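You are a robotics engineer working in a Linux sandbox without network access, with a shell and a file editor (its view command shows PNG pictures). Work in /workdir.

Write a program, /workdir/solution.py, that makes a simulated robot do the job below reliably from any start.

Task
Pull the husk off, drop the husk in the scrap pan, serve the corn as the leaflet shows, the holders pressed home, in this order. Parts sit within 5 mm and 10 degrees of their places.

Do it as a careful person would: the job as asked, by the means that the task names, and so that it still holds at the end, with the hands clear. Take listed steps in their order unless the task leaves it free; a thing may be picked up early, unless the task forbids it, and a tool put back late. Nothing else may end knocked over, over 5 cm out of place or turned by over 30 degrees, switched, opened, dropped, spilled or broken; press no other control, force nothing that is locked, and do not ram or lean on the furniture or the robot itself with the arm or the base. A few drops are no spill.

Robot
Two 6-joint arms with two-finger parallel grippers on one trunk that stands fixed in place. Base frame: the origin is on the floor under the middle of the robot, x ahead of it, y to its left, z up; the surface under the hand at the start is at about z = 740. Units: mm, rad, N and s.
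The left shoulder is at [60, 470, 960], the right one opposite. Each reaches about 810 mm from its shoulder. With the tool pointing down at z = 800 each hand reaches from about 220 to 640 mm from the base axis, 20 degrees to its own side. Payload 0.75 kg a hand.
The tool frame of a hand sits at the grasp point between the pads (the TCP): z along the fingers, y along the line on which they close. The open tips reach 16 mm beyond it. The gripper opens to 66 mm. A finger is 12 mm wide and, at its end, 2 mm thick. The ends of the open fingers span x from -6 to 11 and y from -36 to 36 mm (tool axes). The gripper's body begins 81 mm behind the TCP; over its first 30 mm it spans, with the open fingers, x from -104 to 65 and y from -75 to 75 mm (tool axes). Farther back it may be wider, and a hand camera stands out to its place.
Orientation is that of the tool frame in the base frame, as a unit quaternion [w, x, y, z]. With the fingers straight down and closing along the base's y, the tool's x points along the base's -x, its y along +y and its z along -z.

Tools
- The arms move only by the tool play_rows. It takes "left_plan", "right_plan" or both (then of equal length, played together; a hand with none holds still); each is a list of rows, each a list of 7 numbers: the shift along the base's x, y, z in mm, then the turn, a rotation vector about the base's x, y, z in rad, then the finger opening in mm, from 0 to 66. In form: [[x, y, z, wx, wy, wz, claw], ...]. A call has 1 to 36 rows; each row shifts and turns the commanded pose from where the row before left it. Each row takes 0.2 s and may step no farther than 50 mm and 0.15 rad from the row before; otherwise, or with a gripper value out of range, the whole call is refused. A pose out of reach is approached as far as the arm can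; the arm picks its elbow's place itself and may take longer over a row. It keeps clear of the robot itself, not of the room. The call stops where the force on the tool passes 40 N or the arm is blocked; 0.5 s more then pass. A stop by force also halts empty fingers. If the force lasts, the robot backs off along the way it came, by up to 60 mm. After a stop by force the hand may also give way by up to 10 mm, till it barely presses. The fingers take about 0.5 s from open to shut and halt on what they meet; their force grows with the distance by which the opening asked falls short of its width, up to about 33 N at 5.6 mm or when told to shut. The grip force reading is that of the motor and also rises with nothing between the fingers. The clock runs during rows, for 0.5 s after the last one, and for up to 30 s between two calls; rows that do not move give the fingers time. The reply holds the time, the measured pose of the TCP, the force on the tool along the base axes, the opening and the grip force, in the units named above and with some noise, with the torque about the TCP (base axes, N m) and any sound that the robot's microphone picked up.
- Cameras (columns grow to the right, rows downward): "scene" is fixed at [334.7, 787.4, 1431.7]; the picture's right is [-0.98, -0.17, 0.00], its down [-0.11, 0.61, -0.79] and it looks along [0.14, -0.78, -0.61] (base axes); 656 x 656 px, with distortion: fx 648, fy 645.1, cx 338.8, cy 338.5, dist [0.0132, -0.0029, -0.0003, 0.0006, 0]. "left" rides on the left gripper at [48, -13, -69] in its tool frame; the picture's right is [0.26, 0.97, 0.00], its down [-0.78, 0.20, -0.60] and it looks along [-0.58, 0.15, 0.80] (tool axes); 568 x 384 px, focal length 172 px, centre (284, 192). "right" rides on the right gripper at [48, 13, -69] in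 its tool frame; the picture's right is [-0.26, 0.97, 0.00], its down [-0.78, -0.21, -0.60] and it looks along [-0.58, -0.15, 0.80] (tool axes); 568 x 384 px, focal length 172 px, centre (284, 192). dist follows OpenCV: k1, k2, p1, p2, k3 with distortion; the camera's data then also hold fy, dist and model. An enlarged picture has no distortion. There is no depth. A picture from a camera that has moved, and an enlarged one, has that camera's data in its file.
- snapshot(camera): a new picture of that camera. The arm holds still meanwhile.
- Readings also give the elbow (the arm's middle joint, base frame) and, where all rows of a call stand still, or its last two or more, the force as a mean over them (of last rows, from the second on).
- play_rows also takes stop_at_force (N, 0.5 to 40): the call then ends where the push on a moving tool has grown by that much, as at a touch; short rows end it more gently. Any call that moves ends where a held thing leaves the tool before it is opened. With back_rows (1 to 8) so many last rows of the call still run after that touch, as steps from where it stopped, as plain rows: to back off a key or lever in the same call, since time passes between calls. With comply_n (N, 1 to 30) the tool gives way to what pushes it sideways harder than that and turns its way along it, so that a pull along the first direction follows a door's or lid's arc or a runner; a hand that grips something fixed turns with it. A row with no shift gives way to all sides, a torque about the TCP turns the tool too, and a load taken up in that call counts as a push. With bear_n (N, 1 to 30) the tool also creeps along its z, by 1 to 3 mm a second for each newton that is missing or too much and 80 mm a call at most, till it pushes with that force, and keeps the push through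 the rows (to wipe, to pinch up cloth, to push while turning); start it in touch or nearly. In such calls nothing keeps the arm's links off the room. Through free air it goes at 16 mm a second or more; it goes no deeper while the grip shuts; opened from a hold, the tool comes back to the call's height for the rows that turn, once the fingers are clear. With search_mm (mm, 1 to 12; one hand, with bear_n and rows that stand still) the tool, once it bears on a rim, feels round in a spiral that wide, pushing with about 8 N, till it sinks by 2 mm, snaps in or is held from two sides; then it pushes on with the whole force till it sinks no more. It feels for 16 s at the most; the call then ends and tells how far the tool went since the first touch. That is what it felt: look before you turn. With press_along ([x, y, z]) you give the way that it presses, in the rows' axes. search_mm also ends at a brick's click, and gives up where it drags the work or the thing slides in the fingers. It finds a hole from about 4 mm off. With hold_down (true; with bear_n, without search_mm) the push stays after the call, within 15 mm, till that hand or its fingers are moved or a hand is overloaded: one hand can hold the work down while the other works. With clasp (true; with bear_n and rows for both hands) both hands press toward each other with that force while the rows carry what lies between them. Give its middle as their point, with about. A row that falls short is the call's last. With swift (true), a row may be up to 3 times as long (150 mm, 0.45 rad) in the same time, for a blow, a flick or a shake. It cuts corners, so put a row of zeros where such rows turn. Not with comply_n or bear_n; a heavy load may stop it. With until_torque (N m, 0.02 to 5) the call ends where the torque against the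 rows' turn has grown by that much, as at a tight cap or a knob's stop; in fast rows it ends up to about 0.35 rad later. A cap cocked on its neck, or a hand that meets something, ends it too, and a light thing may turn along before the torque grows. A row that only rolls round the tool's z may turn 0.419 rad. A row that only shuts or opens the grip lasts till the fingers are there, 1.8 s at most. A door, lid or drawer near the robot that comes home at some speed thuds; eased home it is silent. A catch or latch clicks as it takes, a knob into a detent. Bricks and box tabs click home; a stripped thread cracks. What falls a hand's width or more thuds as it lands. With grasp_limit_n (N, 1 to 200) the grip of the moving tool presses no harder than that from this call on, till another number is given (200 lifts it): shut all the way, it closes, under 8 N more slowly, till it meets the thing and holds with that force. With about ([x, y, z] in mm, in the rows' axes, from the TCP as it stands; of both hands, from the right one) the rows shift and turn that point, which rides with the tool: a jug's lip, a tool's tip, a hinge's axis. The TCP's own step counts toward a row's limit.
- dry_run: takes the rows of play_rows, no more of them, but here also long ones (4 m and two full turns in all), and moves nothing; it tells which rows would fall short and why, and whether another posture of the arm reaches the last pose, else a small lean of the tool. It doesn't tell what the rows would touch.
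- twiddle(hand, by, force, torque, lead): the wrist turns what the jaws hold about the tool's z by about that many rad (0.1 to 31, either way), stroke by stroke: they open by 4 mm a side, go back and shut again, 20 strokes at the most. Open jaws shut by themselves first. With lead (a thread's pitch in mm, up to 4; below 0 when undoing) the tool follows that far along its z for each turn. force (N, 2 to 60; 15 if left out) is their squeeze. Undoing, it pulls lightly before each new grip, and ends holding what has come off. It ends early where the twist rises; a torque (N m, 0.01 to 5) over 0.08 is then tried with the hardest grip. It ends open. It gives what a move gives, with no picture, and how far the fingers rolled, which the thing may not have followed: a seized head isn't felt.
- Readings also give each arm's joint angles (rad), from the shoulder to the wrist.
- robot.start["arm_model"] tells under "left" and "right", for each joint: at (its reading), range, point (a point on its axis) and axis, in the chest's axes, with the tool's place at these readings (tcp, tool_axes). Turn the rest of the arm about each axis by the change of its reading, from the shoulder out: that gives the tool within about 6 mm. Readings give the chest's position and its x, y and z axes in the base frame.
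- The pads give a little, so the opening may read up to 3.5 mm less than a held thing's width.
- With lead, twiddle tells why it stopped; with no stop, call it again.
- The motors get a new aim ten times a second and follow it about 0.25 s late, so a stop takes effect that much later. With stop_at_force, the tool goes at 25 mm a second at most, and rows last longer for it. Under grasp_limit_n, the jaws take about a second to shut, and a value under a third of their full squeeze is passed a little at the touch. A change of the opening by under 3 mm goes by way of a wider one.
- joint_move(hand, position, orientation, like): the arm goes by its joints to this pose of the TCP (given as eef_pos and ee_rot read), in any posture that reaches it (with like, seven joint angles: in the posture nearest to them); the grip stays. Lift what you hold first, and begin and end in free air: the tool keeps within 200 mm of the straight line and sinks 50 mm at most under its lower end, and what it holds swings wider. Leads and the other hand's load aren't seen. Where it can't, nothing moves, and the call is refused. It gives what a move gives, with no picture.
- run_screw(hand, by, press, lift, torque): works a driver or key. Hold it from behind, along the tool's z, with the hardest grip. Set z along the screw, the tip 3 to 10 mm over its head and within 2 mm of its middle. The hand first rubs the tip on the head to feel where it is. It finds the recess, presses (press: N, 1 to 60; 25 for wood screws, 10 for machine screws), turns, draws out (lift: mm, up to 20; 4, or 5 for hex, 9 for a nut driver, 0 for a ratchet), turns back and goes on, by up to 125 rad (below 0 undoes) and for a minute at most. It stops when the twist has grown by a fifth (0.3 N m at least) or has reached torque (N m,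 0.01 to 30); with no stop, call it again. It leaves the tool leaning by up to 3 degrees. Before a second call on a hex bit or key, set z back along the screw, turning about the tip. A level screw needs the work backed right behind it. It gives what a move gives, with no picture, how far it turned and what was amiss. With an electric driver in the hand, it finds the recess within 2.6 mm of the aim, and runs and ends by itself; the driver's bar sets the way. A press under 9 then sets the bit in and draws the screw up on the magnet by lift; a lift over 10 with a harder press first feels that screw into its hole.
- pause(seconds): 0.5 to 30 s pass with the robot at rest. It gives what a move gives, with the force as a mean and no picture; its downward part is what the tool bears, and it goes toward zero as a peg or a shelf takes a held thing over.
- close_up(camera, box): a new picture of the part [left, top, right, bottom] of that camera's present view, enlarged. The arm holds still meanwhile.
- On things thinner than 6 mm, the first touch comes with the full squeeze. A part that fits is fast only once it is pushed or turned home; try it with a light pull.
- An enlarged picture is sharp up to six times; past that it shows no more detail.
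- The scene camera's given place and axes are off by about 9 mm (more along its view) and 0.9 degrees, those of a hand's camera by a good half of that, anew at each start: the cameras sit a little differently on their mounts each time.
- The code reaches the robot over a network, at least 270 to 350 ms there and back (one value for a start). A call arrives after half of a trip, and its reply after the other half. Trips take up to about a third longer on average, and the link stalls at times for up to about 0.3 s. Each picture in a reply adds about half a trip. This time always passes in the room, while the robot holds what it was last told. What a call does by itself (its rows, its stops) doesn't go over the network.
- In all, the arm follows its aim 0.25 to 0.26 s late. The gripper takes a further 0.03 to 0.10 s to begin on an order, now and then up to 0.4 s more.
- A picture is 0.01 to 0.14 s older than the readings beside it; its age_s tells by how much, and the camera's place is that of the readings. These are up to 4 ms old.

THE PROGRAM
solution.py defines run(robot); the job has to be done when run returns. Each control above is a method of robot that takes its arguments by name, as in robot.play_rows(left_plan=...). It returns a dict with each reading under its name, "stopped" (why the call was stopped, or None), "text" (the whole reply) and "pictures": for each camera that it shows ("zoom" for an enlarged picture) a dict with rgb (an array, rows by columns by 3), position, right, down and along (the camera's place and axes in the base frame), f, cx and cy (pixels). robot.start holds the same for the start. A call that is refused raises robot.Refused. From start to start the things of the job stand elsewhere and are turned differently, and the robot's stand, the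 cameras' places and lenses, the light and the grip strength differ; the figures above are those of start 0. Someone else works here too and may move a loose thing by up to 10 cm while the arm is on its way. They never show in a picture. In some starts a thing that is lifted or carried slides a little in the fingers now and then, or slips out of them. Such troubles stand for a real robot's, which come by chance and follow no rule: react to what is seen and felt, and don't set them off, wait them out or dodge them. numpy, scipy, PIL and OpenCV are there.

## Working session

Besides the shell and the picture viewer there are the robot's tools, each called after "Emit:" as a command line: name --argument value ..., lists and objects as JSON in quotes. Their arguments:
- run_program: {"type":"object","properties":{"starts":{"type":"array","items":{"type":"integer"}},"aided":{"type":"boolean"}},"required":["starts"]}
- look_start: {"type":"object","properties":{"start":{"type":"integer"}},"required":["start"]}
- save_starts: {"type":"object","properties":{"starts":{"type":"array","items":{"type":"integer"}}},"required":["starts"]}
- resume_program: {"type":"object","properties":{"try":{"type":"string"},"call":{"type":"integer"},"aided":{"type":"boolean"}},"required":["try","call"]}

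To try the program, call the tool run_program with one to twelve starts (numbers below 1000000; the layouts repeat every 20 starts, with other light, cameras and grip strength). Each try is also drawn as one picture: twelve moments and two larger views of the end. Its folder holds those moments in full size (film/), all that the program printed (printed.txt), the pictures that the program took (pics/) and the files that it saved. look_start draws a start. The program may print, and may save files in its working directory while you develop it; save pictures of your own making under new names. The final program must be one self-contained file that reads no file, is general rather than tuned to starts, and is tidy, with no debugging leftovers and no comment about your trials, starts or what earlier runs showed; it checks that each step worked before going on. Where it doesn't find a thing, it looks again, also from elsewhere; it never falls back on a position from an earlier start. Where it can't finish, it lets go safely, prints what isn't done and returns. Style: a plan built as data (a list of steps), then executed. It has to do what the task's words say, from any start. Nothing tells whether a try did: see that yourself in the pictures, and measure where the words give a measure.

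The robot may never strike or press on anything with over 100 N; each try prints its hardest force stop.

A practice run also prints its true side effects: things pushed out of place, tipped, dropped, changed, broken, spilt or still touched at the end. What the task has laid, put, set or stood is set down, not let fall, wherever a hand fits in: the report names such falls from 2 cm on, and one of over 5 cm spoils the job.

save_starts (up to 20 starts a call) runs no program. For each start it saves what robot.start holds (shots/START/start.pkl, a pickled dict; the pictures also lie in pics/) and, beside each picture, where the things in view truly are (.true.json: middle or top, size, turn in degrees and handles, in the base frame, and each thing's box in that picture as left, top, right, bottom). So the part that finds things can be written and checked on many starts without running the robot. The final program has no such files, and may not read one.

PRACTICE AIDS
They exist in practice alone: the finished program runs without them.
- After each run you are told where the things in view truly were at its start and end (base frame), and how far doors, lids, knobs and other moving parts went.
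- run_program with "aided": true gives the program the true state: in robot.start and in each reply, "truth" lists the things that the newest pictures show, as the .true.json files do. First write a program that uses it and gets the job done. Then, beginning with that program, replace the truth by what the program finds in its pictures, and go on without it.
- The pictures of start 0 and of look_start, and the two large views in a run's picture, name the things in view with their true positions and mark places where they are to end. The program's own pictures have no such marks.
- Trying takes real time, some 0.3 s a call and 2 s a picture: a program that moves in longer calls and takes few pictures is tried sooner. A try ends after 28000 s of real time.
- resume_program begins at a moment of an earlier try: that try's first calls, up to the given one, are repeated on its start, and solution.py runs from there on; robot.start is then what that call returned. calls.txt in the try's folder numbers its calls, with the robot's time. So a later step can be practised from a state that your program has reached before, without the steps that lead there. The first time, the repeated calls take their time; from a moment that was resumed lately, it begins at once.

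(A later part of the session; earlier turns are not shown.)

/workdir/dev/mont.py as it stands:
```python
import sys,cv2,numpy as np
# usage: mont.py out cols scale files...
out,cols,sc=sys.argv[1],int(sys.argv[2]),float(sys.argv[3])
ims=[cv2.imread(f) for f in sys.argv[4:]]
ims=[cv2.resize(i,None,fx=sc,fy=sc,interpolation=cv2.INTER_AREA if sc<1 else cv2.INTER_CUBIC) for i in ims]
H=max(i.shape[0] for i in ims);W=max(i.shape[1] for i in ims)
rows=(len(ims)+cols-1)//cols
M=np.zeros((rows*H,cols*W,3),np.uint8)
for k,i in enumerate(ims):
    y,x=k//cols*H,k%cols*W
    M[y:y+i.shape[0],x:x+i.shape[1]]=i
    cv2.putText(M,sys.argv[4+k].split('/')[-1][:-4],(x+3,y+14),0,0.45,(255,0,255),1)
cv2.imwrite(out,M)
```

Emit:
run_program --starts '[169,170,172,173,174,175,176,177,179,180,189,191]'

```text
start 169: the program ran to its end; ended at 937 s after 501 calls; force stops 0; side effects: none; picture: runs/050_start169/film.png
truly, at the start (base frame, mm): husk middle [333.0, 333.0, 778.0], turned -93.0 degrees; scrap pan inside top [525.0, -280.0, 744.0], turned 96.0 degrees; corn server middle [460.0, -1.0, 749.0], turned -95.0 degrees; trimmed cob middle [331.0, 266.0, 778.0], turned 89.0 degrees; trimmed cob middle [408.0, 273.0, 774.0], turned -97.0 degrees; trimmed cob middle [485.0, 270.0, 774.0], turned -97.0 degrees; trimmed cob middle [562.0, 268.0, 774.0], turned -97.0 degrees; butter crock middle [365.0, -388.0, 770.0], turned -90.0 degrees; corn holder middle [341.0, -185.0, 786.0], turned -90.0 degrees; corn holder middle [341.0, -231.0, 786.0], turned -90.0 degrees; corn holder middle [341.0, -277.0, 786.0], turned -90.0 degrees; corn holder middle [341.0, -323.0, 786.0], turned -90.0 degrees; corn holder middle [389.0, -185.0, 786.0], turned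 -90.0 degrees; corn holder middle [389.0, -231.0, 786.0], turned -90.0 degrees; corn holder middle [389.0, -277.0, 786.0], turned -90.0 degrees; corn holder middle [389.0, -323.0, 786.0], turned -90.0 degrees
truly, at the end (base frame, mm): husk middle [520.0, -277.0, 771.0], turned -174.0 degrees; scrap pan inside top [525.0, -280.0, 744.0], turned 96.0 degrees; corn server middle [439.0, 29.0, 749.0], turned -95.0 degrees; trimmed cob middle [313.0, 40.0, 770.0], turned -4.0 degrees; trimmed cob middle [377.0, 35.0, 770.0], turned -123.0 degrees; trimmed cob middle [440.0, 31.0, 770.0], turned -5.0 degrees; trimmed cob middle [504.0, 25.0, 770.0], turned -5.0 degrees; butter crock middle [573.0, 18.0, 766.0], turned 13.0 degrees; corn holder middle [307.0, -45.0, 770.0], turned 176.0 degrees; corn holder middle [371.0, -50.0, 770.0], turned 176.0 degrees; corn holder middle [434.0, -54.0, 770.0], turned 175.0 degrees; corn holder middle [497.0, -60.0, 770.0], turned 176.0 degrees; corn holder middle [320.0, 124.0, 770.0], turned -7.0 degrees; corn holder middle [383.0, 120.0, 770.0], turned 177.0 degrees; corn holder middle [447.0, 116.0, 770.0], turned -7.0 degrees; corn holder middle [511.0, 110.0, 770.0], turned -1.0 degrees
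[937s #501] done

start 170: the program ran to its end; ended at 944 s after 516 calls; force stops 0; side effects: none; picture: runs/050_start170/film.png
truly, at the start (base frame, mm): husk middle [332.0, 328.0, 778.0], turned -94.0 degrees; scrap pan inside top [527.0, -266.0, 744.0], turned 96.0 degrees; corn server middle [439.0, 7.0, 749.0], turned -83.0 degrees; trimmed cob middle [329.0, 262.0, 778.0], turned 88.0 degrees; trimmed cob middle [406.0, 267.0, 774.0], turned -98.0 degrees; trimmed cob middle [483.0, 263.0, 774.0], turned -98.0 degrees; trimmed cob middle [560.0, 259.0, 774.0], turned -98.0 degrees; butter crock middle [358.0, -390.0, 770.0], turned -93.0 degrees; corn holder middle [345.0, -186.0, 786.0], turned -93.0 degrees; corn holder middle [343.0, -232.0, 786.0], turned -93.0 degrees; corn holder middle [340.0, -278.0, 786.0], turned -93.0 degrees; corn holder middle [338.0, -324.0, 786.0], turned -93.0 degrees; corn holder middle [393.0, -189.0, 786.0], turned -93.0 degrees; corn holder middle [391.0, -235.0, 786.0], turned -93.0 degrees; corn holder middle [388.0, -281.0, 786.0], turned -93.0 degrees; corn holder middle [386.0, -327.0, 786.0], turned -93.0 degrees
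truly, at the end (base frame, mm): husk middle [524.0, -261.0, 771.0], turned 97.0 degrees; scrap pan inside top [527.0, -266.0, 744.0], turned 96.0 degrees; corn server middle [434.0, 26.0, 749.0], turned -83.0 degrees; trimmed cob middle [307.0, 20.0, 770.0], turned 5.0 degrees; trimmed cob middle [372.0, 17.0, 770.0], turned 7.0 degrees; trimmed cob middle [435.0, 26.0, 770.0], turned -113.0 degrees; trimmed cob middle [499.0, 33.0, 770.0], turned 7.0 degrees; butter crock middle [567.0, 40.0, 766.0], turned -60.0 degrees; corn holder middle [317.0, -65.0, 770.0], turned -173.0 degrees; corn holder middle [382.0, -68.0, 770.0], turned -173.0 degrees; corn holder middle [445.0, -59.0, 770.0], turned -173.0 degrees; corn holder middle [508.0, -51.0, 770.0], turned -174.0 degrees; corn holder middle [297.0, 104.0, 770.0], turned -173.0 degrees; corn holder middle [362.0, 101.0, 770.0], turned 6.0 degrees; corn holder middle [425.0, 110.0, 770.0], turned 6.0 degrees; corn holder middle [489.0, 118.0, 770.0], turned -178.0 degrees
[881s #480] TROUBLE set the butter crock in  the crock is not seen to sit in the ring
[944s #516] done

start 172: the program ran to its end; ended at 1246 s after 639 calls; force stops 0; side effects: none; picture: runs/050_start172/film.png
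truly, at the start (base frame, mm): husk middle [330.0, 315.0, 778.0], turned -91.0 degrees; scrap pan inside top [529.0, -264.0, 744.0], turned 92.0 degrees; corn server middle [455.0, 15.0, 749.0], turned -86.0 degrees; trimmed cob middle [330.0, 248.0, 778.0], turned 91.0 degrees; trimmed cob middle [407.0, 257.0, 774.0], turned -95.0 degrees; trimmed cob middle [484.0, 257.0, 774.0], turned -95.0 degrees; trimmed cob middle [561.0, 257.0, 774.0], turned -96.0 degrees; butter crock middle [366.0, -378.0, 770.0], turned -95.0 degrees; corn holder middle [361.0, -174.0, 786.0], turned -95.0 degrees; corn holder middle [356.0, -219.0, 786.0], turned -95.0 degrees; corn holder middle [352.0, -265.0, 786.0], turned -95.0 degrees; corn holder middle [348.0, -311.0, 786.0], turned -95.0 degrees; corn holder middle [408.0, -178.0, 786.0], turned -95.0 degrees; corn holder middle [404.0, -224.0, 786.0], turned -95.0 degrees; corn holder middle [400.0, -270.0, 786.0], turned -95.0 degrees; corn holder middle [396.0, -315.0, 786.0], turned -95.0 degrees
truly, at the end (base frame, mm): husk middle [525.0, -260.0, 771.0], turned 2.0 degrees; scrap pan inside top [529.0, -264.0, 744.0], turned 92.0 degrees; corn server middle [450.0, 29.0, 749.0], turned -86.0 degrees; trimmed cob middle [327.0, 21.0, 771.0], turned 4.0 degrees; trimmed cob middle [388.0, 23.0, 770.0], turned -110.0 degrees; trimmed cob middle [454.0, 28.0, 770.0], turned -109.0 degrees; trimmed cob middle [516.0, 31.0, 771.0], turned 4.0 degrees; butter crock middle [585.0, 38.0, 766.0], turned 9.0 degrees; corn holder middle [333.0, -64.0, 770.0], turned -176.0 degrees; corn holder middle [394.0, -62.0, 770.0], turned -176.0 degrees; corn holder middle [460.0, -56.0, 770.0], turned -176.0 degrees; corn holder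 middle [522.0, -54.0, 770.0], turned -176.0 degrees; corn holder middle [320.0, 106.0, 770.0], turned 3.0 degrees; corn holder middle [382.0, 108.0, 770.0], turned 3.0 degrees; corn holder middle [448.0, 113.0, 770.0], turned 4.0 degrees; corn holder middle [510.0, 116.0, 771.0], turned 3.0 degrees
[143s #61] TROUBLE pull the husk off the right hand could not reach the bare end of the cob
[170s #76] TROUBLE pull the husk off the right hand has caught the husk
[204s #94] TROUBLE pull the husk off the right hand has caught the husk
[265s #122] TROUBLE pull the husk off the right hand could not reach the bare end of the cob
[946s #487] TROUBLE lay cob 4 in its groove the cob does not lie in the middle of its groove
[1246s #639] done

start 173: the program ran to its end; ended at 892 s after 474 calls; force stops 0; side effects: none; picture: runs/050_start173/film.png
truly, at the start (base frame, mm): husk middle [330.0, 315.0, 778.0], turned -91.0 degrees; scrap pan inside top [504.0, -280.0, 744.0], turned 91.0 degrees; corn server middle [447.0, -18.0, 749.0], turned -92.0 degrees; trimmed cob middle [330.0, 248.0, 778.0], turned 91.0 degrees; trimmed cob middle [407.0, 257.0, 774.0], turned -95.0 degrees; trimmed cob middle [484.0, 257.0, 774.0], turned -95.0 degrees; trimmed cob middle [561.0, 257.0, 774.0], turned -96.0 degrees; butter crock middle [361.0, -374.0, 770.0], turned -90.0 degrees; corn holder middle [337.0, -171.0, 786.0], turned -90.0 degrees; corn holder middle [337.0, -217.0, 786.0], turned -90.0 degrees; corn holder middle [337.0, -263.0, 786.0], turned -90.0 degrees; corn holder middle [337.0, -309.0, 786.0], turned -90.0 degrees; corn holder middle [385.0, -171.0, 786.0], turned -90.0 degrees; corn holder middle [385.0, -217.0, 786.0], turned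 -90.0 degrees; corn holder middle [385.0, -263.0, 786.0], turned -90.0 degrees; corn holder middle [385.0, -309.0, 786.0], turned -90.0 degrees
truly, at the end (base frame, mm): husk middle [495.0, -265.0, 771.0], turned 4.0 degrees; scrap pan inside top [504.0, -280.0, 744.0], turned 91.0 degrees; corn server middle [447.0, 22.0, 749.0], turned -94.0 degrees; trimmed cob middle [321.0, 32.0, 770.0], turned -122.0 degrees; trimmed cob middle [384.0, 27.0, 770.0], turned -4.0 degrees; trimmed cob middle [448.0, 21.0, 770.0], turned -4.0 degrees; trimmed cob middle [512.0, 16.0, 770.0], turned -5.0 degrees; butter crock middle [581.0, 13.0, 766.0], turned -65.0 degrees; corn holder middle [315.0, -53.0, 770.0], turned 175.0 degrees; corn holder middle [378.0, -58.0, 770.0], turned 175.0 degrees; corn holder middle [442.0, -64.0, 770.0], turned 176.0 degrees; corn holder middle [505.0, -69.0, 770.0], turned 175.0 degrees; corn holder middle [328.0, 117.0, 770.0], turned -179.0 degrees; corn holder middle [391.0, 112.0, 770.0], turned -5.0 degrees; corn holder middle [455.0, 106.0, 770.0], turned -5.0 degrees; corn holder middle [519.0, 101.0, 770.0], turned 24.0 degrees
[892s #474] done

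start 174: the program ran to its end; ended at 885 s after 480 calls; force stops 0; side effects: none; picture: runs/050_start174/film.png
truly, at the start (base frame, mm): husk middle [330.0, 315.0, 778.0], turned -91.0 degrees; scrap pan inside top [521.0, -287.0, 744.0], turned 93.0 degrees; corn server middle [448.0, -13.0, 749.0], turned -91.0 degrees; trimmed cob middle [330.0, 248.0, 778.0], turned 91.0 degrees; trimmed cob middle [407.0, 257.0, 774.0], turned -95.0 degrees; trimmed cob middle [484.0, 257.0, 774.0], turned -95.0 degrees; trimmed cob middle [561.0, 257.0, 774.0], turned -96.0 degrees; butter crock middle [358.0, -384.0, 770.0], turned -93.0 degrees; corn holder middle [346.0, -180.0, 786.0], turned -93.0 degrees; corn holder middle [343.0, -226.0, 786.0], turned -93.0 degrees; corn holder middle [341.0, -272.0, 786.0], turned -93.0 degrees; corn holder middle [338.0, -318.0, 786.0], turned -93.0 degrees; corn holder middle [394.0, -183.0, 786.0], turned -93.0 degrees; corn holder middle [391.0, -228.0, 786.0], turned -93.0 degrees; corn holder middle [388.0, -274.0, 786.0], turned -93.0 degrees; corn holder middle [386.0, -320.0, 786.0], turned -93.0 degrees
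truly, at the end (base frame, mm): husk middle [520.0, -283.0, 771.0], turned -176.0 degrees; scrap pan inside top [521.0, -287.0, 744.0], turned 93.0 degrees; corn server middle [444.0, 10.0, 749.0], turned -91.0 degrees; trimmed cob middle [318.0, 15.0, 771.0], turned -1.0 degrees; trimmed cob middle [382.0, 13.0, 770.0], turned -117.0 degrees; trimmed cob middle [447.0, 12.0, 771.0], turned -1.0 degrees; trimmed cob middle [511.0, 8.0, 771.0], turned -2.0 degrees; butter crock middle [578.0, 9.0, 766.0], turned -98.0 degrees; corn holder middle [316.0, -70.0, 770.0], turned 179.0 degrees; corn holder middle [380.0, -72.0, 770.0], turned 179.0 degrees; corn holder middle [446.0, -73.0, 771.0], turned 179.0 degrees; corn holder middle [508.0, -77.0, 771.0], turned 178.0 degrees; corn holder middle [449.0, 97.0, 771.0], turned 180.0 degrees; corn holder middle [513.0, 93.0, 771.0], turned 7.0 degrees; holder board middle [364.0, -286.0, 758.0], turned -93.0 degrees; cob board middle [445.0, 295.0, 748.0], turned -90.0 degrees
[885s #480] done

start 175: the program ran to its end; ended at 868 s after 474 calls; force stops 0; side effects: none; picture: runs/050_start175/film.png
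truly, at the start (base frame, mm): husk middle [330.0, 315.0, 778.0], turned -91.0 degrees; scrap pan inside top [530.0, -290.0, 744.0], turned 90.0 degrees; corn server middle [462.0, -30.0, 749.0], turned -94.0 degrees; trimmed cob middle [330.0, 248.0, 778.0], turned 91.0 degrees; trimmed cob middle [407.0, 257.0, 774.0], turned -95.0 degrees; trimmed cob middle [484.0, 257.0, 774.0], turned -95.0 degrees; trimmed cob middle [561.0, 257.0, 774.0], turned -96.0 degrees; butter crock middle [365.0, -388.0, 770.0], turned -90.0 degrees; corn holder middle [341.0, -185.0, 786.0], turned -90.0 degrees; corn holder middle [341.0, -231.0, 786.0], turned -90.0 degrees; corn holder middle [341.0, -277.0, 786.0], turned -90.0 degrees; corn holder middle [341.0, -323.0, 786.0], turned -90.0 degrees; corn holder middle [389.0, -185.0, 786.0], turned -90.0 degrees; corn holder middle [389.0, -231.0, 786.0], turned -90.0 degrees; corn holder middle [389.0, -277.0, 786.0], turned -90.0 degrees; corn holder middle [389.0, -323.0, 786.0], turned -90.0 degrees
truly, at the end (base frame, mm): husk middle [528.0, -283.0, 771.0], turned 173.0 degrees; scrap pan inside top [530.0, -290.0, 744.0], turned 90.0 degrees; corn server middle [441.0, 1.0, 749.0], turned -94.0 degrees; trimmed cob middle [315.0, 8.0, 770.0], turned -115.0 degrees; trimmed cob middle [379.0, 5.0, 770.0], turned -118.0 degrees; trimmed cob middle [443.0, 0.0, 770.0], turned -119.0 degrees; trimmed cob middle [507.0, -5.0, 771.0], turned -4.0 degrees; butter crock middle [575.0, -6.0, 766.0], turned -74.0 degrees; corn holder middle [310.0, -77.0, 770.0], turned 176.0 degrees; corn holder middle [374.0, -80.0, 770.0], turned 176.0 degrees; corn holder middle [438.0, -85.0, 770.0], turned 176.0 degrees; corn holder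 middle [502.0, -90.0, 771.0], turned 176.0 degrees; corn holder middle [320.0, 93.0, 770.0], turned -127.0 degrees; corn holder middle [384.0, 90.0, 770.0], turned -4.0 degrees; corn holder middle [448.0, 85.0, 770.0], turned -5.0 degrees; corn holder middle [513.0, 80.0, 771.0], turned 173.0 degrees
[868s #474] done

start 176: the program ran to its end; ended at 964 s after 518 calls; force stops 0; side effects: none; picture: runs/050_start176/film.png
truly, at the start (base frame, mm): husk middle [327.0, 322.0, 778.0], turned -89.0 degrees; scrap pan inside top [532.0, -289.0, 744.0], turned 86.0 degrees; corn server middle [445.0, 13.0, 749.0], turned -91.0 degrees; trimmed cob middle [329.0, 255.0, 778.0], turned 92.0 degrees; trimmed cob middle [405.0, 266.0, 774.0], turned -94.0 degrees; trimmed cob middle [482.0, 269.0, 774.0], turned -94.0 degrees; trimmed cob middle [559.0, 271.0, 774.0], turned -94.0 degrees; butter crock middle [372.0, -386.0, 770.0], turned -88.0 degrees; corn holder middle [342.0, -184.0, 786.0], turned -88.0 degrees; corn holder middle [343.0, -230.0, 786.0], turned -88.0 degrees; corn holder middle [345.0, -276.0, 786.0], turned -88.0 degrees; corn holder middle [346.0, -322.0, 786.0], turned -88.0 degrees; corn holder middle [390.0, -183.0, 786.0], turned -88.0 degrees; corn holder middle [391.0, -229.0, 786.0], turned -88.0 degrees; corn holder middle [393.0, -275.0, 786.0], turned -88.0 degrees; corn holder middle [394.0, -321.0, 786.0], turned -88.0 degrees
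truly, at the end (base frame, mm): husk middle [537.0, -285.0, 771.0], turned -2.0 degrees; scrap pan inside top [532.0, -289.0, 744.0], turned 86.0 degrees; corn server middle [445.0, 13.0, 749.0], turned -91.0 degrees; trimmed cob middle [319.0, 14.0, 770.0], turned 0.0 degrees; trimmed cob middle [383.0, 15.0, 770.0], turned 0.0 degrees; trimmed cob middle [449.0, 10.0, 771.0], turned 0.0 degrees; trimmed cob middle [510.0, 12.0, 770.0], turned -1.0 degrees; butter crock middle [578.0, 12.0, 766.0], turned -8.0 degrees; corn holder middle [319.0, -71.0, 770.0], turned 180.0 degrees; corn holder middle [382.0, -70.0, 770.0], turned 179.0 degrees; corn holder middle [449.0, -75.0, 771.0], turned 180.0 degrees; corn holder middle [509.0, -73.0, 770.0], turned 180.0 degrees; corn holder middle [319.0, 99.0, 770.0], turned -179.0 degrees; corn holder middle [383.0, 100.0, 770.0], turned -8.0 degrees; corn holder middle [449.0, 95.0, 770.0], turned -1.0 degrees; corn holder middle [512.0, 97.0, 770.0], turned 0.0 degrees
[964s #518] done

start 177: the program ran to its end; ended at 900 s after 476 calls; force stops 0; side effects: none; picture: runs/050_start177/film.png
truly, at the start (base frame, mm): husk middle [330.0, 315.0, 778.0], turned -91.0 degrees; scrap pan inside top [535.0, -285.0, 744.0], turned 88.0 degrees; corn server middle [449.0, -27.0, 749.0], turned -87.0 degrees; trimmed cob middle [330.0, 248.0, 778.0], turned 91.0 degrees; trimmed cob middle [407.0, 257.0, 774.0], turned -95.0 degrees; trimmed cob middle [484.0, 257.0, 774.0], turned -95.0 degrees; trimmed cob middle [561.0, 257.0, 774.0], turned -96.0 degrees; butter crock middle [365.0, -388.0, 770.0], turned -90.0 degrees; corn holder middle [341.0, -185.0, 786.0], turned -90.0 degrees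; corn holder middle [341.0, -231.0, 786.0], turned -90.0 degrees; corn holder middle [341.0, -277.0, 786.0], turned -90.0 degrees; corn holder middle [341.0, -323.0, 786.0], turned -90.0 degrees; corn holder middle [389.0, -185.0, 786.0], turned -90.0 degrees; corn holder middle [389.0, -231.0, 786.0], turned -90.0 degrees; corn holder middle [389.0, -277.0, 786.0], turned -90.0 degrees; corn holder middle [389.0, -323.0, 786.0], turned -90.0 degrees
truly, at the end (base frame, mm): husk middle [533.0, -280.0, 771.0], turned 95.0 degrees; scrap pan inside top [535.0, -285.0, 744.0], turned 88.0 degrees; corn server middle [446.0, 14.0, 749.0], turned -88.0 degrees; trimmed cob middle [319.0, 12.0, 770.0], turned -116.0 degrees; trimmed cob middle [384.0, 13.0, 770.0], turned 2.0 degrees; trimmed cob middle [447.0, 12.0, 770.0], turned 2.0 degrees; trimmed cob middle [511.0, 17.0, 770.0], turned 2.0 degrees; butter crock middle [578.0, 17.0, 766.0], turned -13.0 degrees; corn holder middle [322.0, -73.0, 770.0], turned -179.0 degrees; corn holder middle [386.0, -72.0, 770.0], turned -178.0 degrees; corn holder middle [450.0, -73.0, 770.0], turned -178.0 degrees; corn holder middle [514.0, -68.0, 770.0], turned -178.0 degrees; corn holder middle [317.0, 97.0, 770.0], turned 0.0 degrees; corn holder middle [445.0, 97.0, 770.0], turned 0.0 degrees; corn holder middle [509.0, 102.0, 770.0], turned 2.0 degrees; holder board middle [365.0, -290.0, 758.0], turned -90.0 degrees
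[900s #476] done

start 179: the program ran to its end; ended at 855 s after 473 calls; force stops 0; side effects: none; picture: runs/050_start179/film.png
truly, at the start (base frame, mm): husk middle [329.0, 320.0, 778.0], turned -90.0 degrees; scrap pan inside top [530.0, -290.0, 744.0], turned 90.0 degrees; corn server middle [442.0, -17.0, 749.0], turned -96.0 degrees; trimmed cob middle [331.0, 253.0, 778.0], turned 92.0 degrees; trimmed cob middle [408.0, 263.0, 774.0], turned -94.0 degrees; trimmed cob middle [485.0, 265.0, 774.0], turned -94.0 degrees; trimmed cob middle [562.0, 267.0, 774.0], turned -94.0 degrees; butter crock middle [365.0, -388.0, 770.0], turned -91.0 degrees; corn holder middle [346.0, -185.0, 786.0], turned -91.0 degrees; corn holder middle [345.0, -231.0, 786.0], turned -91.0 degrees; corn holder middle [344.0, -277.0, 786.0], turned -91.0 degrees; corn holder middle [342.0, -323.0, 786.0], turned -91.0 degrees; corn holder middle [394.0, -186.0, 786.0], turned -91.0 degrees; corn holder middle [393.0, -232.0, 786.0], turned -91.0 degrees; corn holder middle [392.0, -278.0, 786.0], turned -91.0 degrees; corn holder middle [390.0, -324.0, 786.0], turned -91.0 degrees
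truly, at the end (base frame, mm): husk middle [529.0, -282.0, 770.0], turned 3.0 degrees; scrap pan inside top [530.0, -290.0, 744.0], turned 90.0 degrees; corn server middle [427.0, 18.0, 749.0], turned -97.0 degrees; trimmed cob middle [302.0, 35.0, 770.0], turned -8.0 degrees; trimmed cob middle [365.0, 27.0, 771.0], turned -7.0 degrees; trimmed cob middle [429.0, 19.0, 770.0], turned -125.0 degrees; trimmed cob middle [495.0, 9.0, 770.0], turned -7.0 degrees; butter crock middle [559.0, 2.0, 766.0], turned -83.0 degrees; corn holder middle [290.0, -49.0, 770.0], turned 172.0 degrees; corn holder middle [354.0, -57.0, 770.0], turned 173.0 degrees; corn holder middle [418.0, -65.0, 770.0], turned 173.0 degrees; corn holder middle [484.0, -75.0, 770.0], turned 173.0 degrees; corn holder middle [313.0, 119.0, 770.0], turned 174.0 degrees; corn holder middle [376.0, 111.0, 770.0], turned -175.0 degrees; corn holder middle [439.0, 104.0, 770.0], turned 174.0 degrees; corn holder middle [506.0, 93.0, 770.0], turned 173.0 degrees
[855s #473] done

start 180: the program ran to its end; ended at 896 s after 462 calls; force stops 0; side effects: none; picture: runs/050_start180/film.png
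truly, at the start (base frame, mm): husk middle [330.0, 315.0, 778.0], turned -91.0 degrees; scrap pan inside top [529.0, -292.0, 744.0], turned 90.0 degrees; corn server middle [456.0, -31.0, 749.0], turned -87.0 degrees; trimmed cob middle [330.0, 248.0, 778.0], turned 91.0 degrees; trimmed cob middle [407.0, 257.0, 774.0], turned -95.0 degrees; trimmed cob middle [484.0, 257.0, 774.0], turned -95.0 degrees; trimmed cob middle [561.0, 257.0, 774.0], turned -96.0 degrees; butter crock middle [373.0, -386.0, 770.0], turned -94.0 degrees; corn holder middle [364.0, -182.0, 786.0], turned -94.0 degrees; corn holder middle [360.0, -228.0, 786.0], turned -94.0 degrees; corn holder middle [357.0, -274.0, 786.0], turned -94.0 degrees; corn holder middle [354.0, -319.0, 786.0], turned -94.0 degrees; corn holder middle [412.0, -185.0, 786.0], turned -94.0 degrees; corn holder middle [408.0, -231.0, 786.0], turned -94.0 degrees; corn holder middle [405.0, -277.0, 786.0], turned -94.0 degrees; corn holder middle [402.0, -323.0, 786.0], turned -94.0 degrees
truly, at the end (base frame, mm): husk middle [526.0, -288.0, 771.0], turned 2.0 degrees; scrap pan inside top [529.0, -292.0, 744.0], turned 90.0 degrees; corn server middle [438.0, 2.0, 749.0], turned -88.0 degrees; trimmed cob middle [313.0, -3.0, 771.0], turned 3.0 degrees; trimmed cob middle [376.0, -1.0, 770.0], turned 2.0 degrees; trimmed cob middle [440.0, 1.0, 770.0], turned 2.0 degrees; trimmed cob middle [504.0, 2.0, 770.0], turned -112.0 degrees; butter crock middle [570.0, 7.0, 766.0], turned -77.0 degrees; corn holder middle [317.0, -88.0, 770.0], turned -177.0 degrees; corn holder middle [379.0, -86.0, 770.0], turned -178.0 degrees; corn holder middle [442.0, -84.0, 770.0], turned -179.0 degrees; corn holder middle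 [507.0, -83.0, 770.0], turned -178.0 degrees; corn holder middle [438.0, 86.0, 770.0], turned 0.0 degrees; corn holder middle [502.0, 87.0, 770.0], turned 3.0 degrees; holder board middle [380.0, -289.0, 758.0], turned -94.0 degrees; cob board middle [445.0, 295.0, 748.0], turned -90.0 degrees
[896s #462] done

start 189: the program ran to its end; ended at 882 s after 469 calls; force stops 0; side effects: none; picture: runs/050_start189/film.png
truly, at the start (base frame, mm): husk middle [333.0, 333.0, 778.0], turned -93.0 degrees; scrap pan inside top [525.0, -280.0, 744.0], turned 96.0 degrees; corn server middle [460.0, -1.0, 749.0], turned -95.0 degrees; trimmed cob middle [331.0, 266.0, 778.0], turned 89.0 degrees; trimmed cob middle [408.0, 273.0, 774.0], turned -97.0 degrees; trimmed cob middle [485.0, 270.0, 774.0], turned -97.0 degrees; trimmed cob middle [562.0, 268.0, 774.0], turned -97.0 degrees; butter crock middle [365.0, -388.0, 770.0], turned -90.0 degrees; corn holder middle [341.0, -185.0, 786.0], turned -90.0 degrees; corn holder middle [341.0, -231.0, 786.0], turned -90.0 degrees; corn holder middle [341.0, -277.0, 786.0], turned -90.0 degrees; corn holder middle [341.0, -323.0, 786.0], turned -90.0 degrees; corn holder middle [389.0, -185.0, 786.0], turned -90.0 degrees; corn holder middle [389.0, -231.0, 786.0], turned -90.0 degrees; corn holder middle [389.0, -277.0, 786.0], turned -90.0 degrees; corn holder middle [389.0, -323.0, 786.0], turned -90.0 degrees
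truly, at the end (base frame, mm): husk middle [518.0, -279.0, 771.0], turned -172.0 degrees; scrap pan inside top [525.0, -280.0, 744.0], turned 96.0 degrees; corn server middle [440.0, 26.0, 749.0], turned -94.0 degrees; trimmed cob middle [314.0, 33.0, 770.0], turned -4.0 degrees; trimmed cob middle [379.0, 28.0, 771.0], turned -4.0 degrees; trimmed cob middle [441.0, 24.0, 770.0], turned -117.0 degrees; trimmed cob middle [505.0, 18.0, 770.0], turned -4.0 degrees; butter crock middle [574.0, 18.0, 766.0], turned -82.0 degrees; corn holder middle [308.0, -52.0, 770.0], turned 176.0 degrees; corn holder middle [372.0, -57.0, 770.0], turned 176.0 degrees; corn holder middle [435.0, -61.0, 770.0], turned 176.0 degrees; corn holder middle [500.0, -67.0, 770.0], turned 177.0 degrees; corn holder middle [385.0, 113.0, 770.0], turned -5.0 degrees; corn holder middle [447.0, 109.0, 770.0], turned -4.0 degrees; corn holder middle [510.0, 103.0, 770.0], turned -1.0 degrees; holder board middle [366.0, -290.0, 758.0], turned -90.0 degrees
[882s #469] done

start 191: the program ran to its end; ended at 854 s after 461 calls; force stops 0; side effects: none; picture: runs/050_start191/film.png
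truly, at the start (base frame, mm): husk middle [340.0, 366.0, 778.0], turned -100.0 degrees; scrap pan inside top [530.0, -290.0, 744.0], turned 90.0 degrees; corn server middle [448.0, -32.0, 749.0], turned -88.0 degrees; trimmed cob middle [329.0, 300.0, 778.0], turned 82.0 degrees; trimmed cob middle [406.0, 297.0, 774.0], turned -105.0 degrees; trimmed cob middle [482.0, 284.0, 774.0], turned -105.0 degrees; trimmed cob middle [559.0, 272.0, 774.0], turned -105.0 degrees; butter crock middle [374.0, -389.0, 770.0], turned -87.0 degrees; corn holder middle [341.0, -187.0, 786.0], turned -87.0 degrees; corn holder middle [343.0, -233.0, 786.0], turned -87.0 degrees; corn holder middle [345.0, -279.0, 786.0], turned -87.0 degrees; corn holder middle [347.0, -325.0, 786.0], turned -87.0 degrees; corn holder middle [389.0, -185.0, 786.0], turned -87.0 degrees; corn holder middle [391.0, -231.0, 786.0], turned -87.0 degrees; corn holder middle [393.0, -277.0, 786.0], turned -87.0 degrees; corn holder middle [395.0, -323.0, 786.0], turned -87.0 degrees
truly, at the end (base frame, mm): husk middle [526.0, -278.0, 771.0], turned 95.0 degrees; scrap pan inside top [530.0, -290.0, 744.0], turned 90.0 degrees; corn server middle [443.0, 6.0, 749.0], turned -90.0 degrees; trimmed cob middle [318.0, 5.0, 771.0], turned 0.0 degrees; trimmed cob middle [381.0, 5.0, 770.0], turned 0.0 degrees; trimmed cob middle [446.0, 7.0, 771.0], turned 1.0 degrees; trimmed cob middle [509.0, 6.0, 770.0], turned 0.0 degrees; butter crock middle [578.0, 6.0, 766.0], turned -70.0 degrees; corn holder middle [318.0, -80.0, 770.0], turned -180.0 degrees; corn holder middle [381.0, -81.0, 770.0], turned -180.0 degrees; corn holder middle [448.0, -79.0, 771.0], turned -179.0 degrees; corn holder middle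 [509.0, -79.0, 770.0], turned -180.0 degrees; corn holder middle [445.0, 92.0, 771.0], turned 0.0 degrees; corn holder middle [508.0, 91.0, 770.0], turned 173.0 degrees; holder board middle [370.0, -291.0, 758.0], turned -87.0 degrees; cob board middle [450.0, 328.0, 748.0], turned -99.0 degrees
[854s #461] done
```

```bash
cd /workdir; (cd dev && cat t67.py && python3 t67.py 050); grep -a -A200 "===== find the butter" runs/050_start170/log.txt | grep -av " down \|File\|raise\|\^\^\|Traceback\|^ *[a-z_.]*(" | cut -c1-170; grep -a "collars\|cob off" runs/050_start170/log.txt
```

```text
exec(open('lib.py').read())
import re
out=[]
for run in g1(sys.argv[1]+'_start*'):
    L=open(run+'/log.txt').read().splitlines(); step=''; sd=None
    for i,l in enumerate(L):
        if '=====' in l: step=l
        if 'lay cob' not in step: continue
        if 'held cob' in l: held=re.search(r'v\d\d\d',l).group(0); ang=float(l.split()[-1])
        if 'set down' in l: sd=np.array(re.search(r'\[([^\]]*)\] \[[^\]]*\]$',l).group(1).split(),float)
        if 'cob off' in l:
            n=re.search(r'v\d\d\d',L[i-1]).group(0); d=pickle.load(open(glob.glob(run+f'/{n}*.pkl')[0],'rb'))
            T=d['truth']; s=[t for t in T if t['name']=='corn server'][0]; S=planar(*s['centre'][:2],(s['yaw']+90)*DEG)
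            k=int(step.split('cob ')[1][0])-1
            c=min((S.inner(np.array(t['centre'])) for t in T if t['name']=='trimmed cob'),key=lambda c:np.hypot(c[0]-GROOVES[k],c[1]))
            # held: belief relative to server vs truth relative to server
            h=pickle.load(open(glob.glob(run+f'/{held}*.pkl')[0],'rb')); nx=d
            v=loadb(glob.glob(run+f'/{held}*.png')[0]); a=v.arm
            fit=fit_held(v,COB,a.pose*a.held); B=Pose(*d['server'])
            ct=min((np.array(t['centre']) for t in h['truth'] if t['name']=='trimmed cob'),key=lambda c:np.linalg.norm(c-fit.pose.p))
            e=S.inner(ct)-B.inner(fit.pose.p)
            out.append((float(l.split()[-1]),c[1],S.R[:,1]@sd,*e,ang))
            print(run[-2:],k,np.round(out[-1],1))
print(np.mean(out,0),np.std(out,0))
[751s #415] ===== find the butter crock standing
[756s #418] search crock v100 [(0.75), (0.27), (0.04), (0.44), (0.07), (0.0), (0.24), (0.14), (0.04), (0.01), (0.0), (0.07)]
[756s #419] confirm crock 0.82 [ 361.1 -391.   770.1] [ 0. -0.  1.]
[756s #419] ===== set the butter crock in the ring
[756s #419] crock by left [0, None]
[769s #422] see crock v102 [(0.98)] [-1.6  0.3  0. ]
[778s #427] shut right crock 42.4 [ 0.1  2.2 -1.3]
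[778s #427] aside [314. 190. 770.] [0. 0. 1.]
[819s #442] see crock v103 [(0.91)] [2.6 3.7 0.4]
[825s #445] shut left crock 42.8 [ 1.1 -0.5 -0.2]
[838s #448] server v104 0.6 86 [-1.   0.3  1.1 -0.  -0.  -0.1]
[838s #449] held crock v105 0.77 [-0.7 -0.3 -0.1] 35.0
[856s #460] crock at [-0.4  0.   0. ] [ 0.1 -1.2  5. ]
[865s #466] crock at [-1.5 -1.9  0. ] [-0.6 -3.4 15.3]
[878s #475] crock at [-1.5  1.9  0. ] [-2.5  2.2  0.1]
[881s #478] server v106 0.49 31 [-3.1 -0.7  0.7  0.  -0.  -0.9]
[881s #479] see crock v107 [(0.84)] [1.4 4.3 0. ]
[881s #480] crock off 0.99 [1.5 5.  2.3]
<run_path>.Trouble: the crock is not seen to sit in the ring

[881s #480] TROUBLE set the butter crock in  the crock is not seen to sit in the ring
[886s #482] ===== set the butter crock in the ring
[886s #482] crock by left [15, None]
[888s #484] see crock v109 [(0.9)] [0.1 0.3 0.2]
[893s #487] shut left crock 42.8 [-0.  -1.2  0.4]
[905s #490] server v110 0.67 72 [ 4.   0.4  0.5 -0.1 -0.   0.8]
[905s #491] held crock v111 0.86 [-1.2 -0.3 -0.4] 35.0
[924s #502] crock at [-0.4  0.   0. ] [-0.1  0.4 -0.3]
[928s #505] server v112 0.5 50 [-0.7  0.1  0.9  0.  -0.   0.7]
[928s #506] see crock v113 [(0.87)] [ 2.  -1.6  0.4]
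[928s #507] crock off 0.95 [ 2.  -1.3  2.3]
[928s #507] ===== look cob 1 over
[932s #509] server v115 0.7 56 [ 2.8  2.2 -0.1 -0.  -0.1 -0.4]
[932s #509] over 0 0.46 1.3
[932s #509] ===== look cob 2 over
[935s #511] server v116 0.55 37 [-0.1 -0.6  0.1 -0.  -0.  -0.3]
[935s #511] over 1 0.66 -2.5
[935s #511] ===== look cob 3 over
[938s #513] server v117 0.6 65 [-0.8 -0.6  0.2 -0.  -0.1 -0. ]
[938s #513] over 2 0.68 -1.0
[938s #513] ===== look cob 4 over
[940s #515] server v118 0.64 84 [-0.6 -0.3  0.1 -0.  -0.   0.4]
[940s #515] over 3 0.79 -1.2
[940s #515] ===== take the hands clear
[944s #516] done
[212s #102] cob off [-1.  0.] 1.1440465089478238
[323s #164] cob off [0.7 0.7] -1.7137075839572304
[323s #166] collars [ 74.  -75.9]
[363s #191] cob off [0.8 1. ] -0.3653987672059458
[466s #248] cob off [0.6 2.5] -2.0185415117700956
[466s #250] collars [ 73.3 -76.2]
[503s #273] cob off [-1.3  0.3] 1.6657070210543878
[608s #330] cob off [0.8 3.9] -0.6968279814138469
[608s #332] collars [ 75.2 -74.8]
[643s #354] cob off [1.  0.6] -0.27118613642527123
[751s #413] cob off [2.  3.7] -1.0509986998151746
[751s #415] collars [ 75.6 -75. ]Traceback (most recent call last):
  File "/workdir/dev/t67.py", line 13, in <module>
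    T=d['truth']; s=[t for t in T if t['name']=='corn server'][0]; S=planar(*s['centre'][:2],(s['yaw']+90)*DEG)
                                ^
TypeError: 'NoneType' object is not iterable
```

```bash
cd /workdir && grep -a -B100 "===== drop the husk" runs/050_start172/log.txt | grep -av " down \|File\|raise\|\^\^\|Traceback\|^ *[a-z_.]*(\|^$\|run_path" | cut -c1-170 | sed -n 4,70p; ls runs/050_start172/v0{1,2,3}*.png | sed 's/.*\///' | tr '\n' ' '
```

```text
[82s #32] holders [(0.59), (0.61), (0.61), (0.47), (0.51), (0.48), (0.2), (0.03)] [ 523.8 -268.4  740. ]
[85s #34] holders [(0.59), (0.59), (0.56), (0.58), (0.49), (0.44), (0.47), (0.39)] [ 523.8 -268.4  740. ]
[85s #34] ===== find the cobs
[88s #36] ear [(0.54)]
[88s #36] cob [(0.85), (0.83), (0.76), (0.4), (0.27), (0.2)]
[88s #36] ===== pull the husk off
[98s #38] see ear v016 [(0.65)] [ 2.5 -1.2  0. ]
[112s #46] shut left ear 51.5 [-1.5  3.2 -2.2]
[112s #46] aside [338. 280. 778.] [0. 1. 0.]
[143s #61] TROUBLE pull the husk off the right hand could not reach the bare end of the cob
[146s #63] ===== pull the husk off
[148s #65] see ear v017 [(0.62)] [-4.6 -1.1  0.1]
[157s #70] shut left ear 51.8 [-0.2 -0.9 -0.7]
[164s #73] see ear v018 [(0.71)] [-1.6  2.5  2.2]
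[170s #76] shut right ear 51.5 [ 0.2  0.9 -0.5]
[170s #76] TROUBLE pull the husk off the right hand has caught the husk
[181s #83] ===== pull the husk off
[188s #86] see ear v019 [(0.7)] [-1.7 -2.4  0.1]
[194s #89] shut left ear 52.6 [ 0.8 -0.5  0.6]
[198s #91] see ear v020 [(0.67)] [-2.1  0.4  1.6]
[204s #94] shut right ear 49.7 [-0.2  0.6  0.2]
[204s #94] TROUBLE pull the husk off the right hand has caught the husk
[216s #101] ===== pull the husk off
[222s #104] see ear v021 [(0.53), (0.9), (0.2)] [ 4.6 37.6  0. ]
[231s #106] see ear v022 [(0.86)] [-1.3 -0.3 -0.1]
[236s #108] shut left ear 52.6 [0.9 0.2 0.5]
[236s #108] aside [338. 280. 778.] [0. 1. 0.]
[265s #122] TROUBLE pull the husk off the right hand could not reach the bare end of the cob
[268s #124] ===== pull the husk off
[270s #126] see ear v023 [(0.82)] [-4.7 -1.2  0. ]
[283s #133] shut left ear 52.6 [-0.   1.3  1.5]
[289s #136] see ear v024 [(0.8)] [-0.1  1.6  1.6]
[299s #141] shut right ear 43.9 [-0.3  1.2 -1.3]
[303s #142] TEXT heard: pop
[303s #142] drawn 130.6257892816627
[308s #145] ===== drop the husk in the scrap pan
v010_right_calibrate.png v011_right_calibrate.png v012_right_calibrate.png v013_right_survey_right.png v014_right_survey_right.png v015_left_survey_left.png v016_left_see.png v017_left_see.png v018_right_see.png v019_left_see.png v020_right_see.png v021_left_see.png v022_left_see.png v023_left_see.png v024_right_see.png v025_right_look_into_pan.png v026_right_see.png v027_right_drop_husk.png v028_right_look_into_pan.png v029_left_check_server.png v030_left_check_server.png v031_left_see.png v032_left_check_server.png v033_left_find_server.png v034_right_find_server.png v035_left_check_server.png v036_left_check_server.png v037_left_see.png v038_right_see.png v039_left_see.png 
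```

```bash
cd /workdir && P=runs/050_start172; Q=runs/050_start170; python3 dev/mont.py dev/m1.png 3 0.75 $P/v016*.png $P/v017*.png $P/v018*.png $P/v020*.png $P/v021*.png $P/v024*.png $Q/v103*.png $Q/v104*.png $Q/v106*.png $Q/v108*.png $Q/v115*.png $Q/v116*.png; grep -a "calibration" runs/050*/log.txt | awk '{print $(NF-2),$(NF-1),$NF}' | tr '\n' '|'; grep -a -A14 "===== pull the husk" $P/log.txt | head -16 | cut -c1-200; sed -n 38,47p $P/calls.txt
```

```text
0.47 0.68 8|0.42 0.64 7|0.72 0.62 8|0.79 0.58 8|0.78 0.6 8|0.65 0.63 8|0.47 0.61 8|0.4 0.63 8|0.54 0.6 8|0.44 0.7 8|0.78 0.62 8|0.44 0.6 7|[88s #36] ===== pull the husk off
[98s #38] see ear v016 [(0.65)] [ 2.5 -1.2  0. ]
[112s #46] shut left ear 51.5 [-1.5  3.2 -2.2]
[112s #46] aside [338. 280. 778.] [0. 1. 0.]
[124s #49] down 18.5 [-1.2 -1.1 -0.7] [ 1.1 -0.8  0.3]
[126s #50] down 16 [-1.8 -0.4 -0.7] [-0.2 -1.  -0.5]
[127s #51] down 14 [-2.1 -0.5 -1.1] [-0.2 -1.4 -0.4]
[129s #52] down 12 [-0.2  0.3 -1.8] [-0.3  0.5 -0.7]
[130s #53] down 10 [ 0.1 -0.  -1. ] [ 0.5 -0.2  0.1]
[132s #54] down 8 [-0.6  0.1 -1.1] [-0.4 -1.8 -0.2]
[133s #55] down 6 [ 0.3  0.9 -1.9] [-0.3 -0.5 -0.9]
[135s #56] down 4 [ 0.3  0.5 -0.9] [-3.3  2.6  5.9]
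[136s #57] down 2 [ 0.6 -0.1  1.2] [-4.9  3.   8.1]
[138s #58] down 0 [ 0.3 -0.4  2.2] [-4.   3.2 10.2]
[139s #59] down -2 [ 0.1 -1.   3.9] [-5.2  3.2 14.1]
--
38 98.0 s snapshot
39 100.7 s play_rows
40 102.2 s play_rows
41 103.7 s play_rows
42 105.3 s play_rows
43 106.8 s play_rows
44 108.4 s play_rows
45 110.0 s play_rows
46 111.8 s play_rows
47 120.9 s play_rows
```

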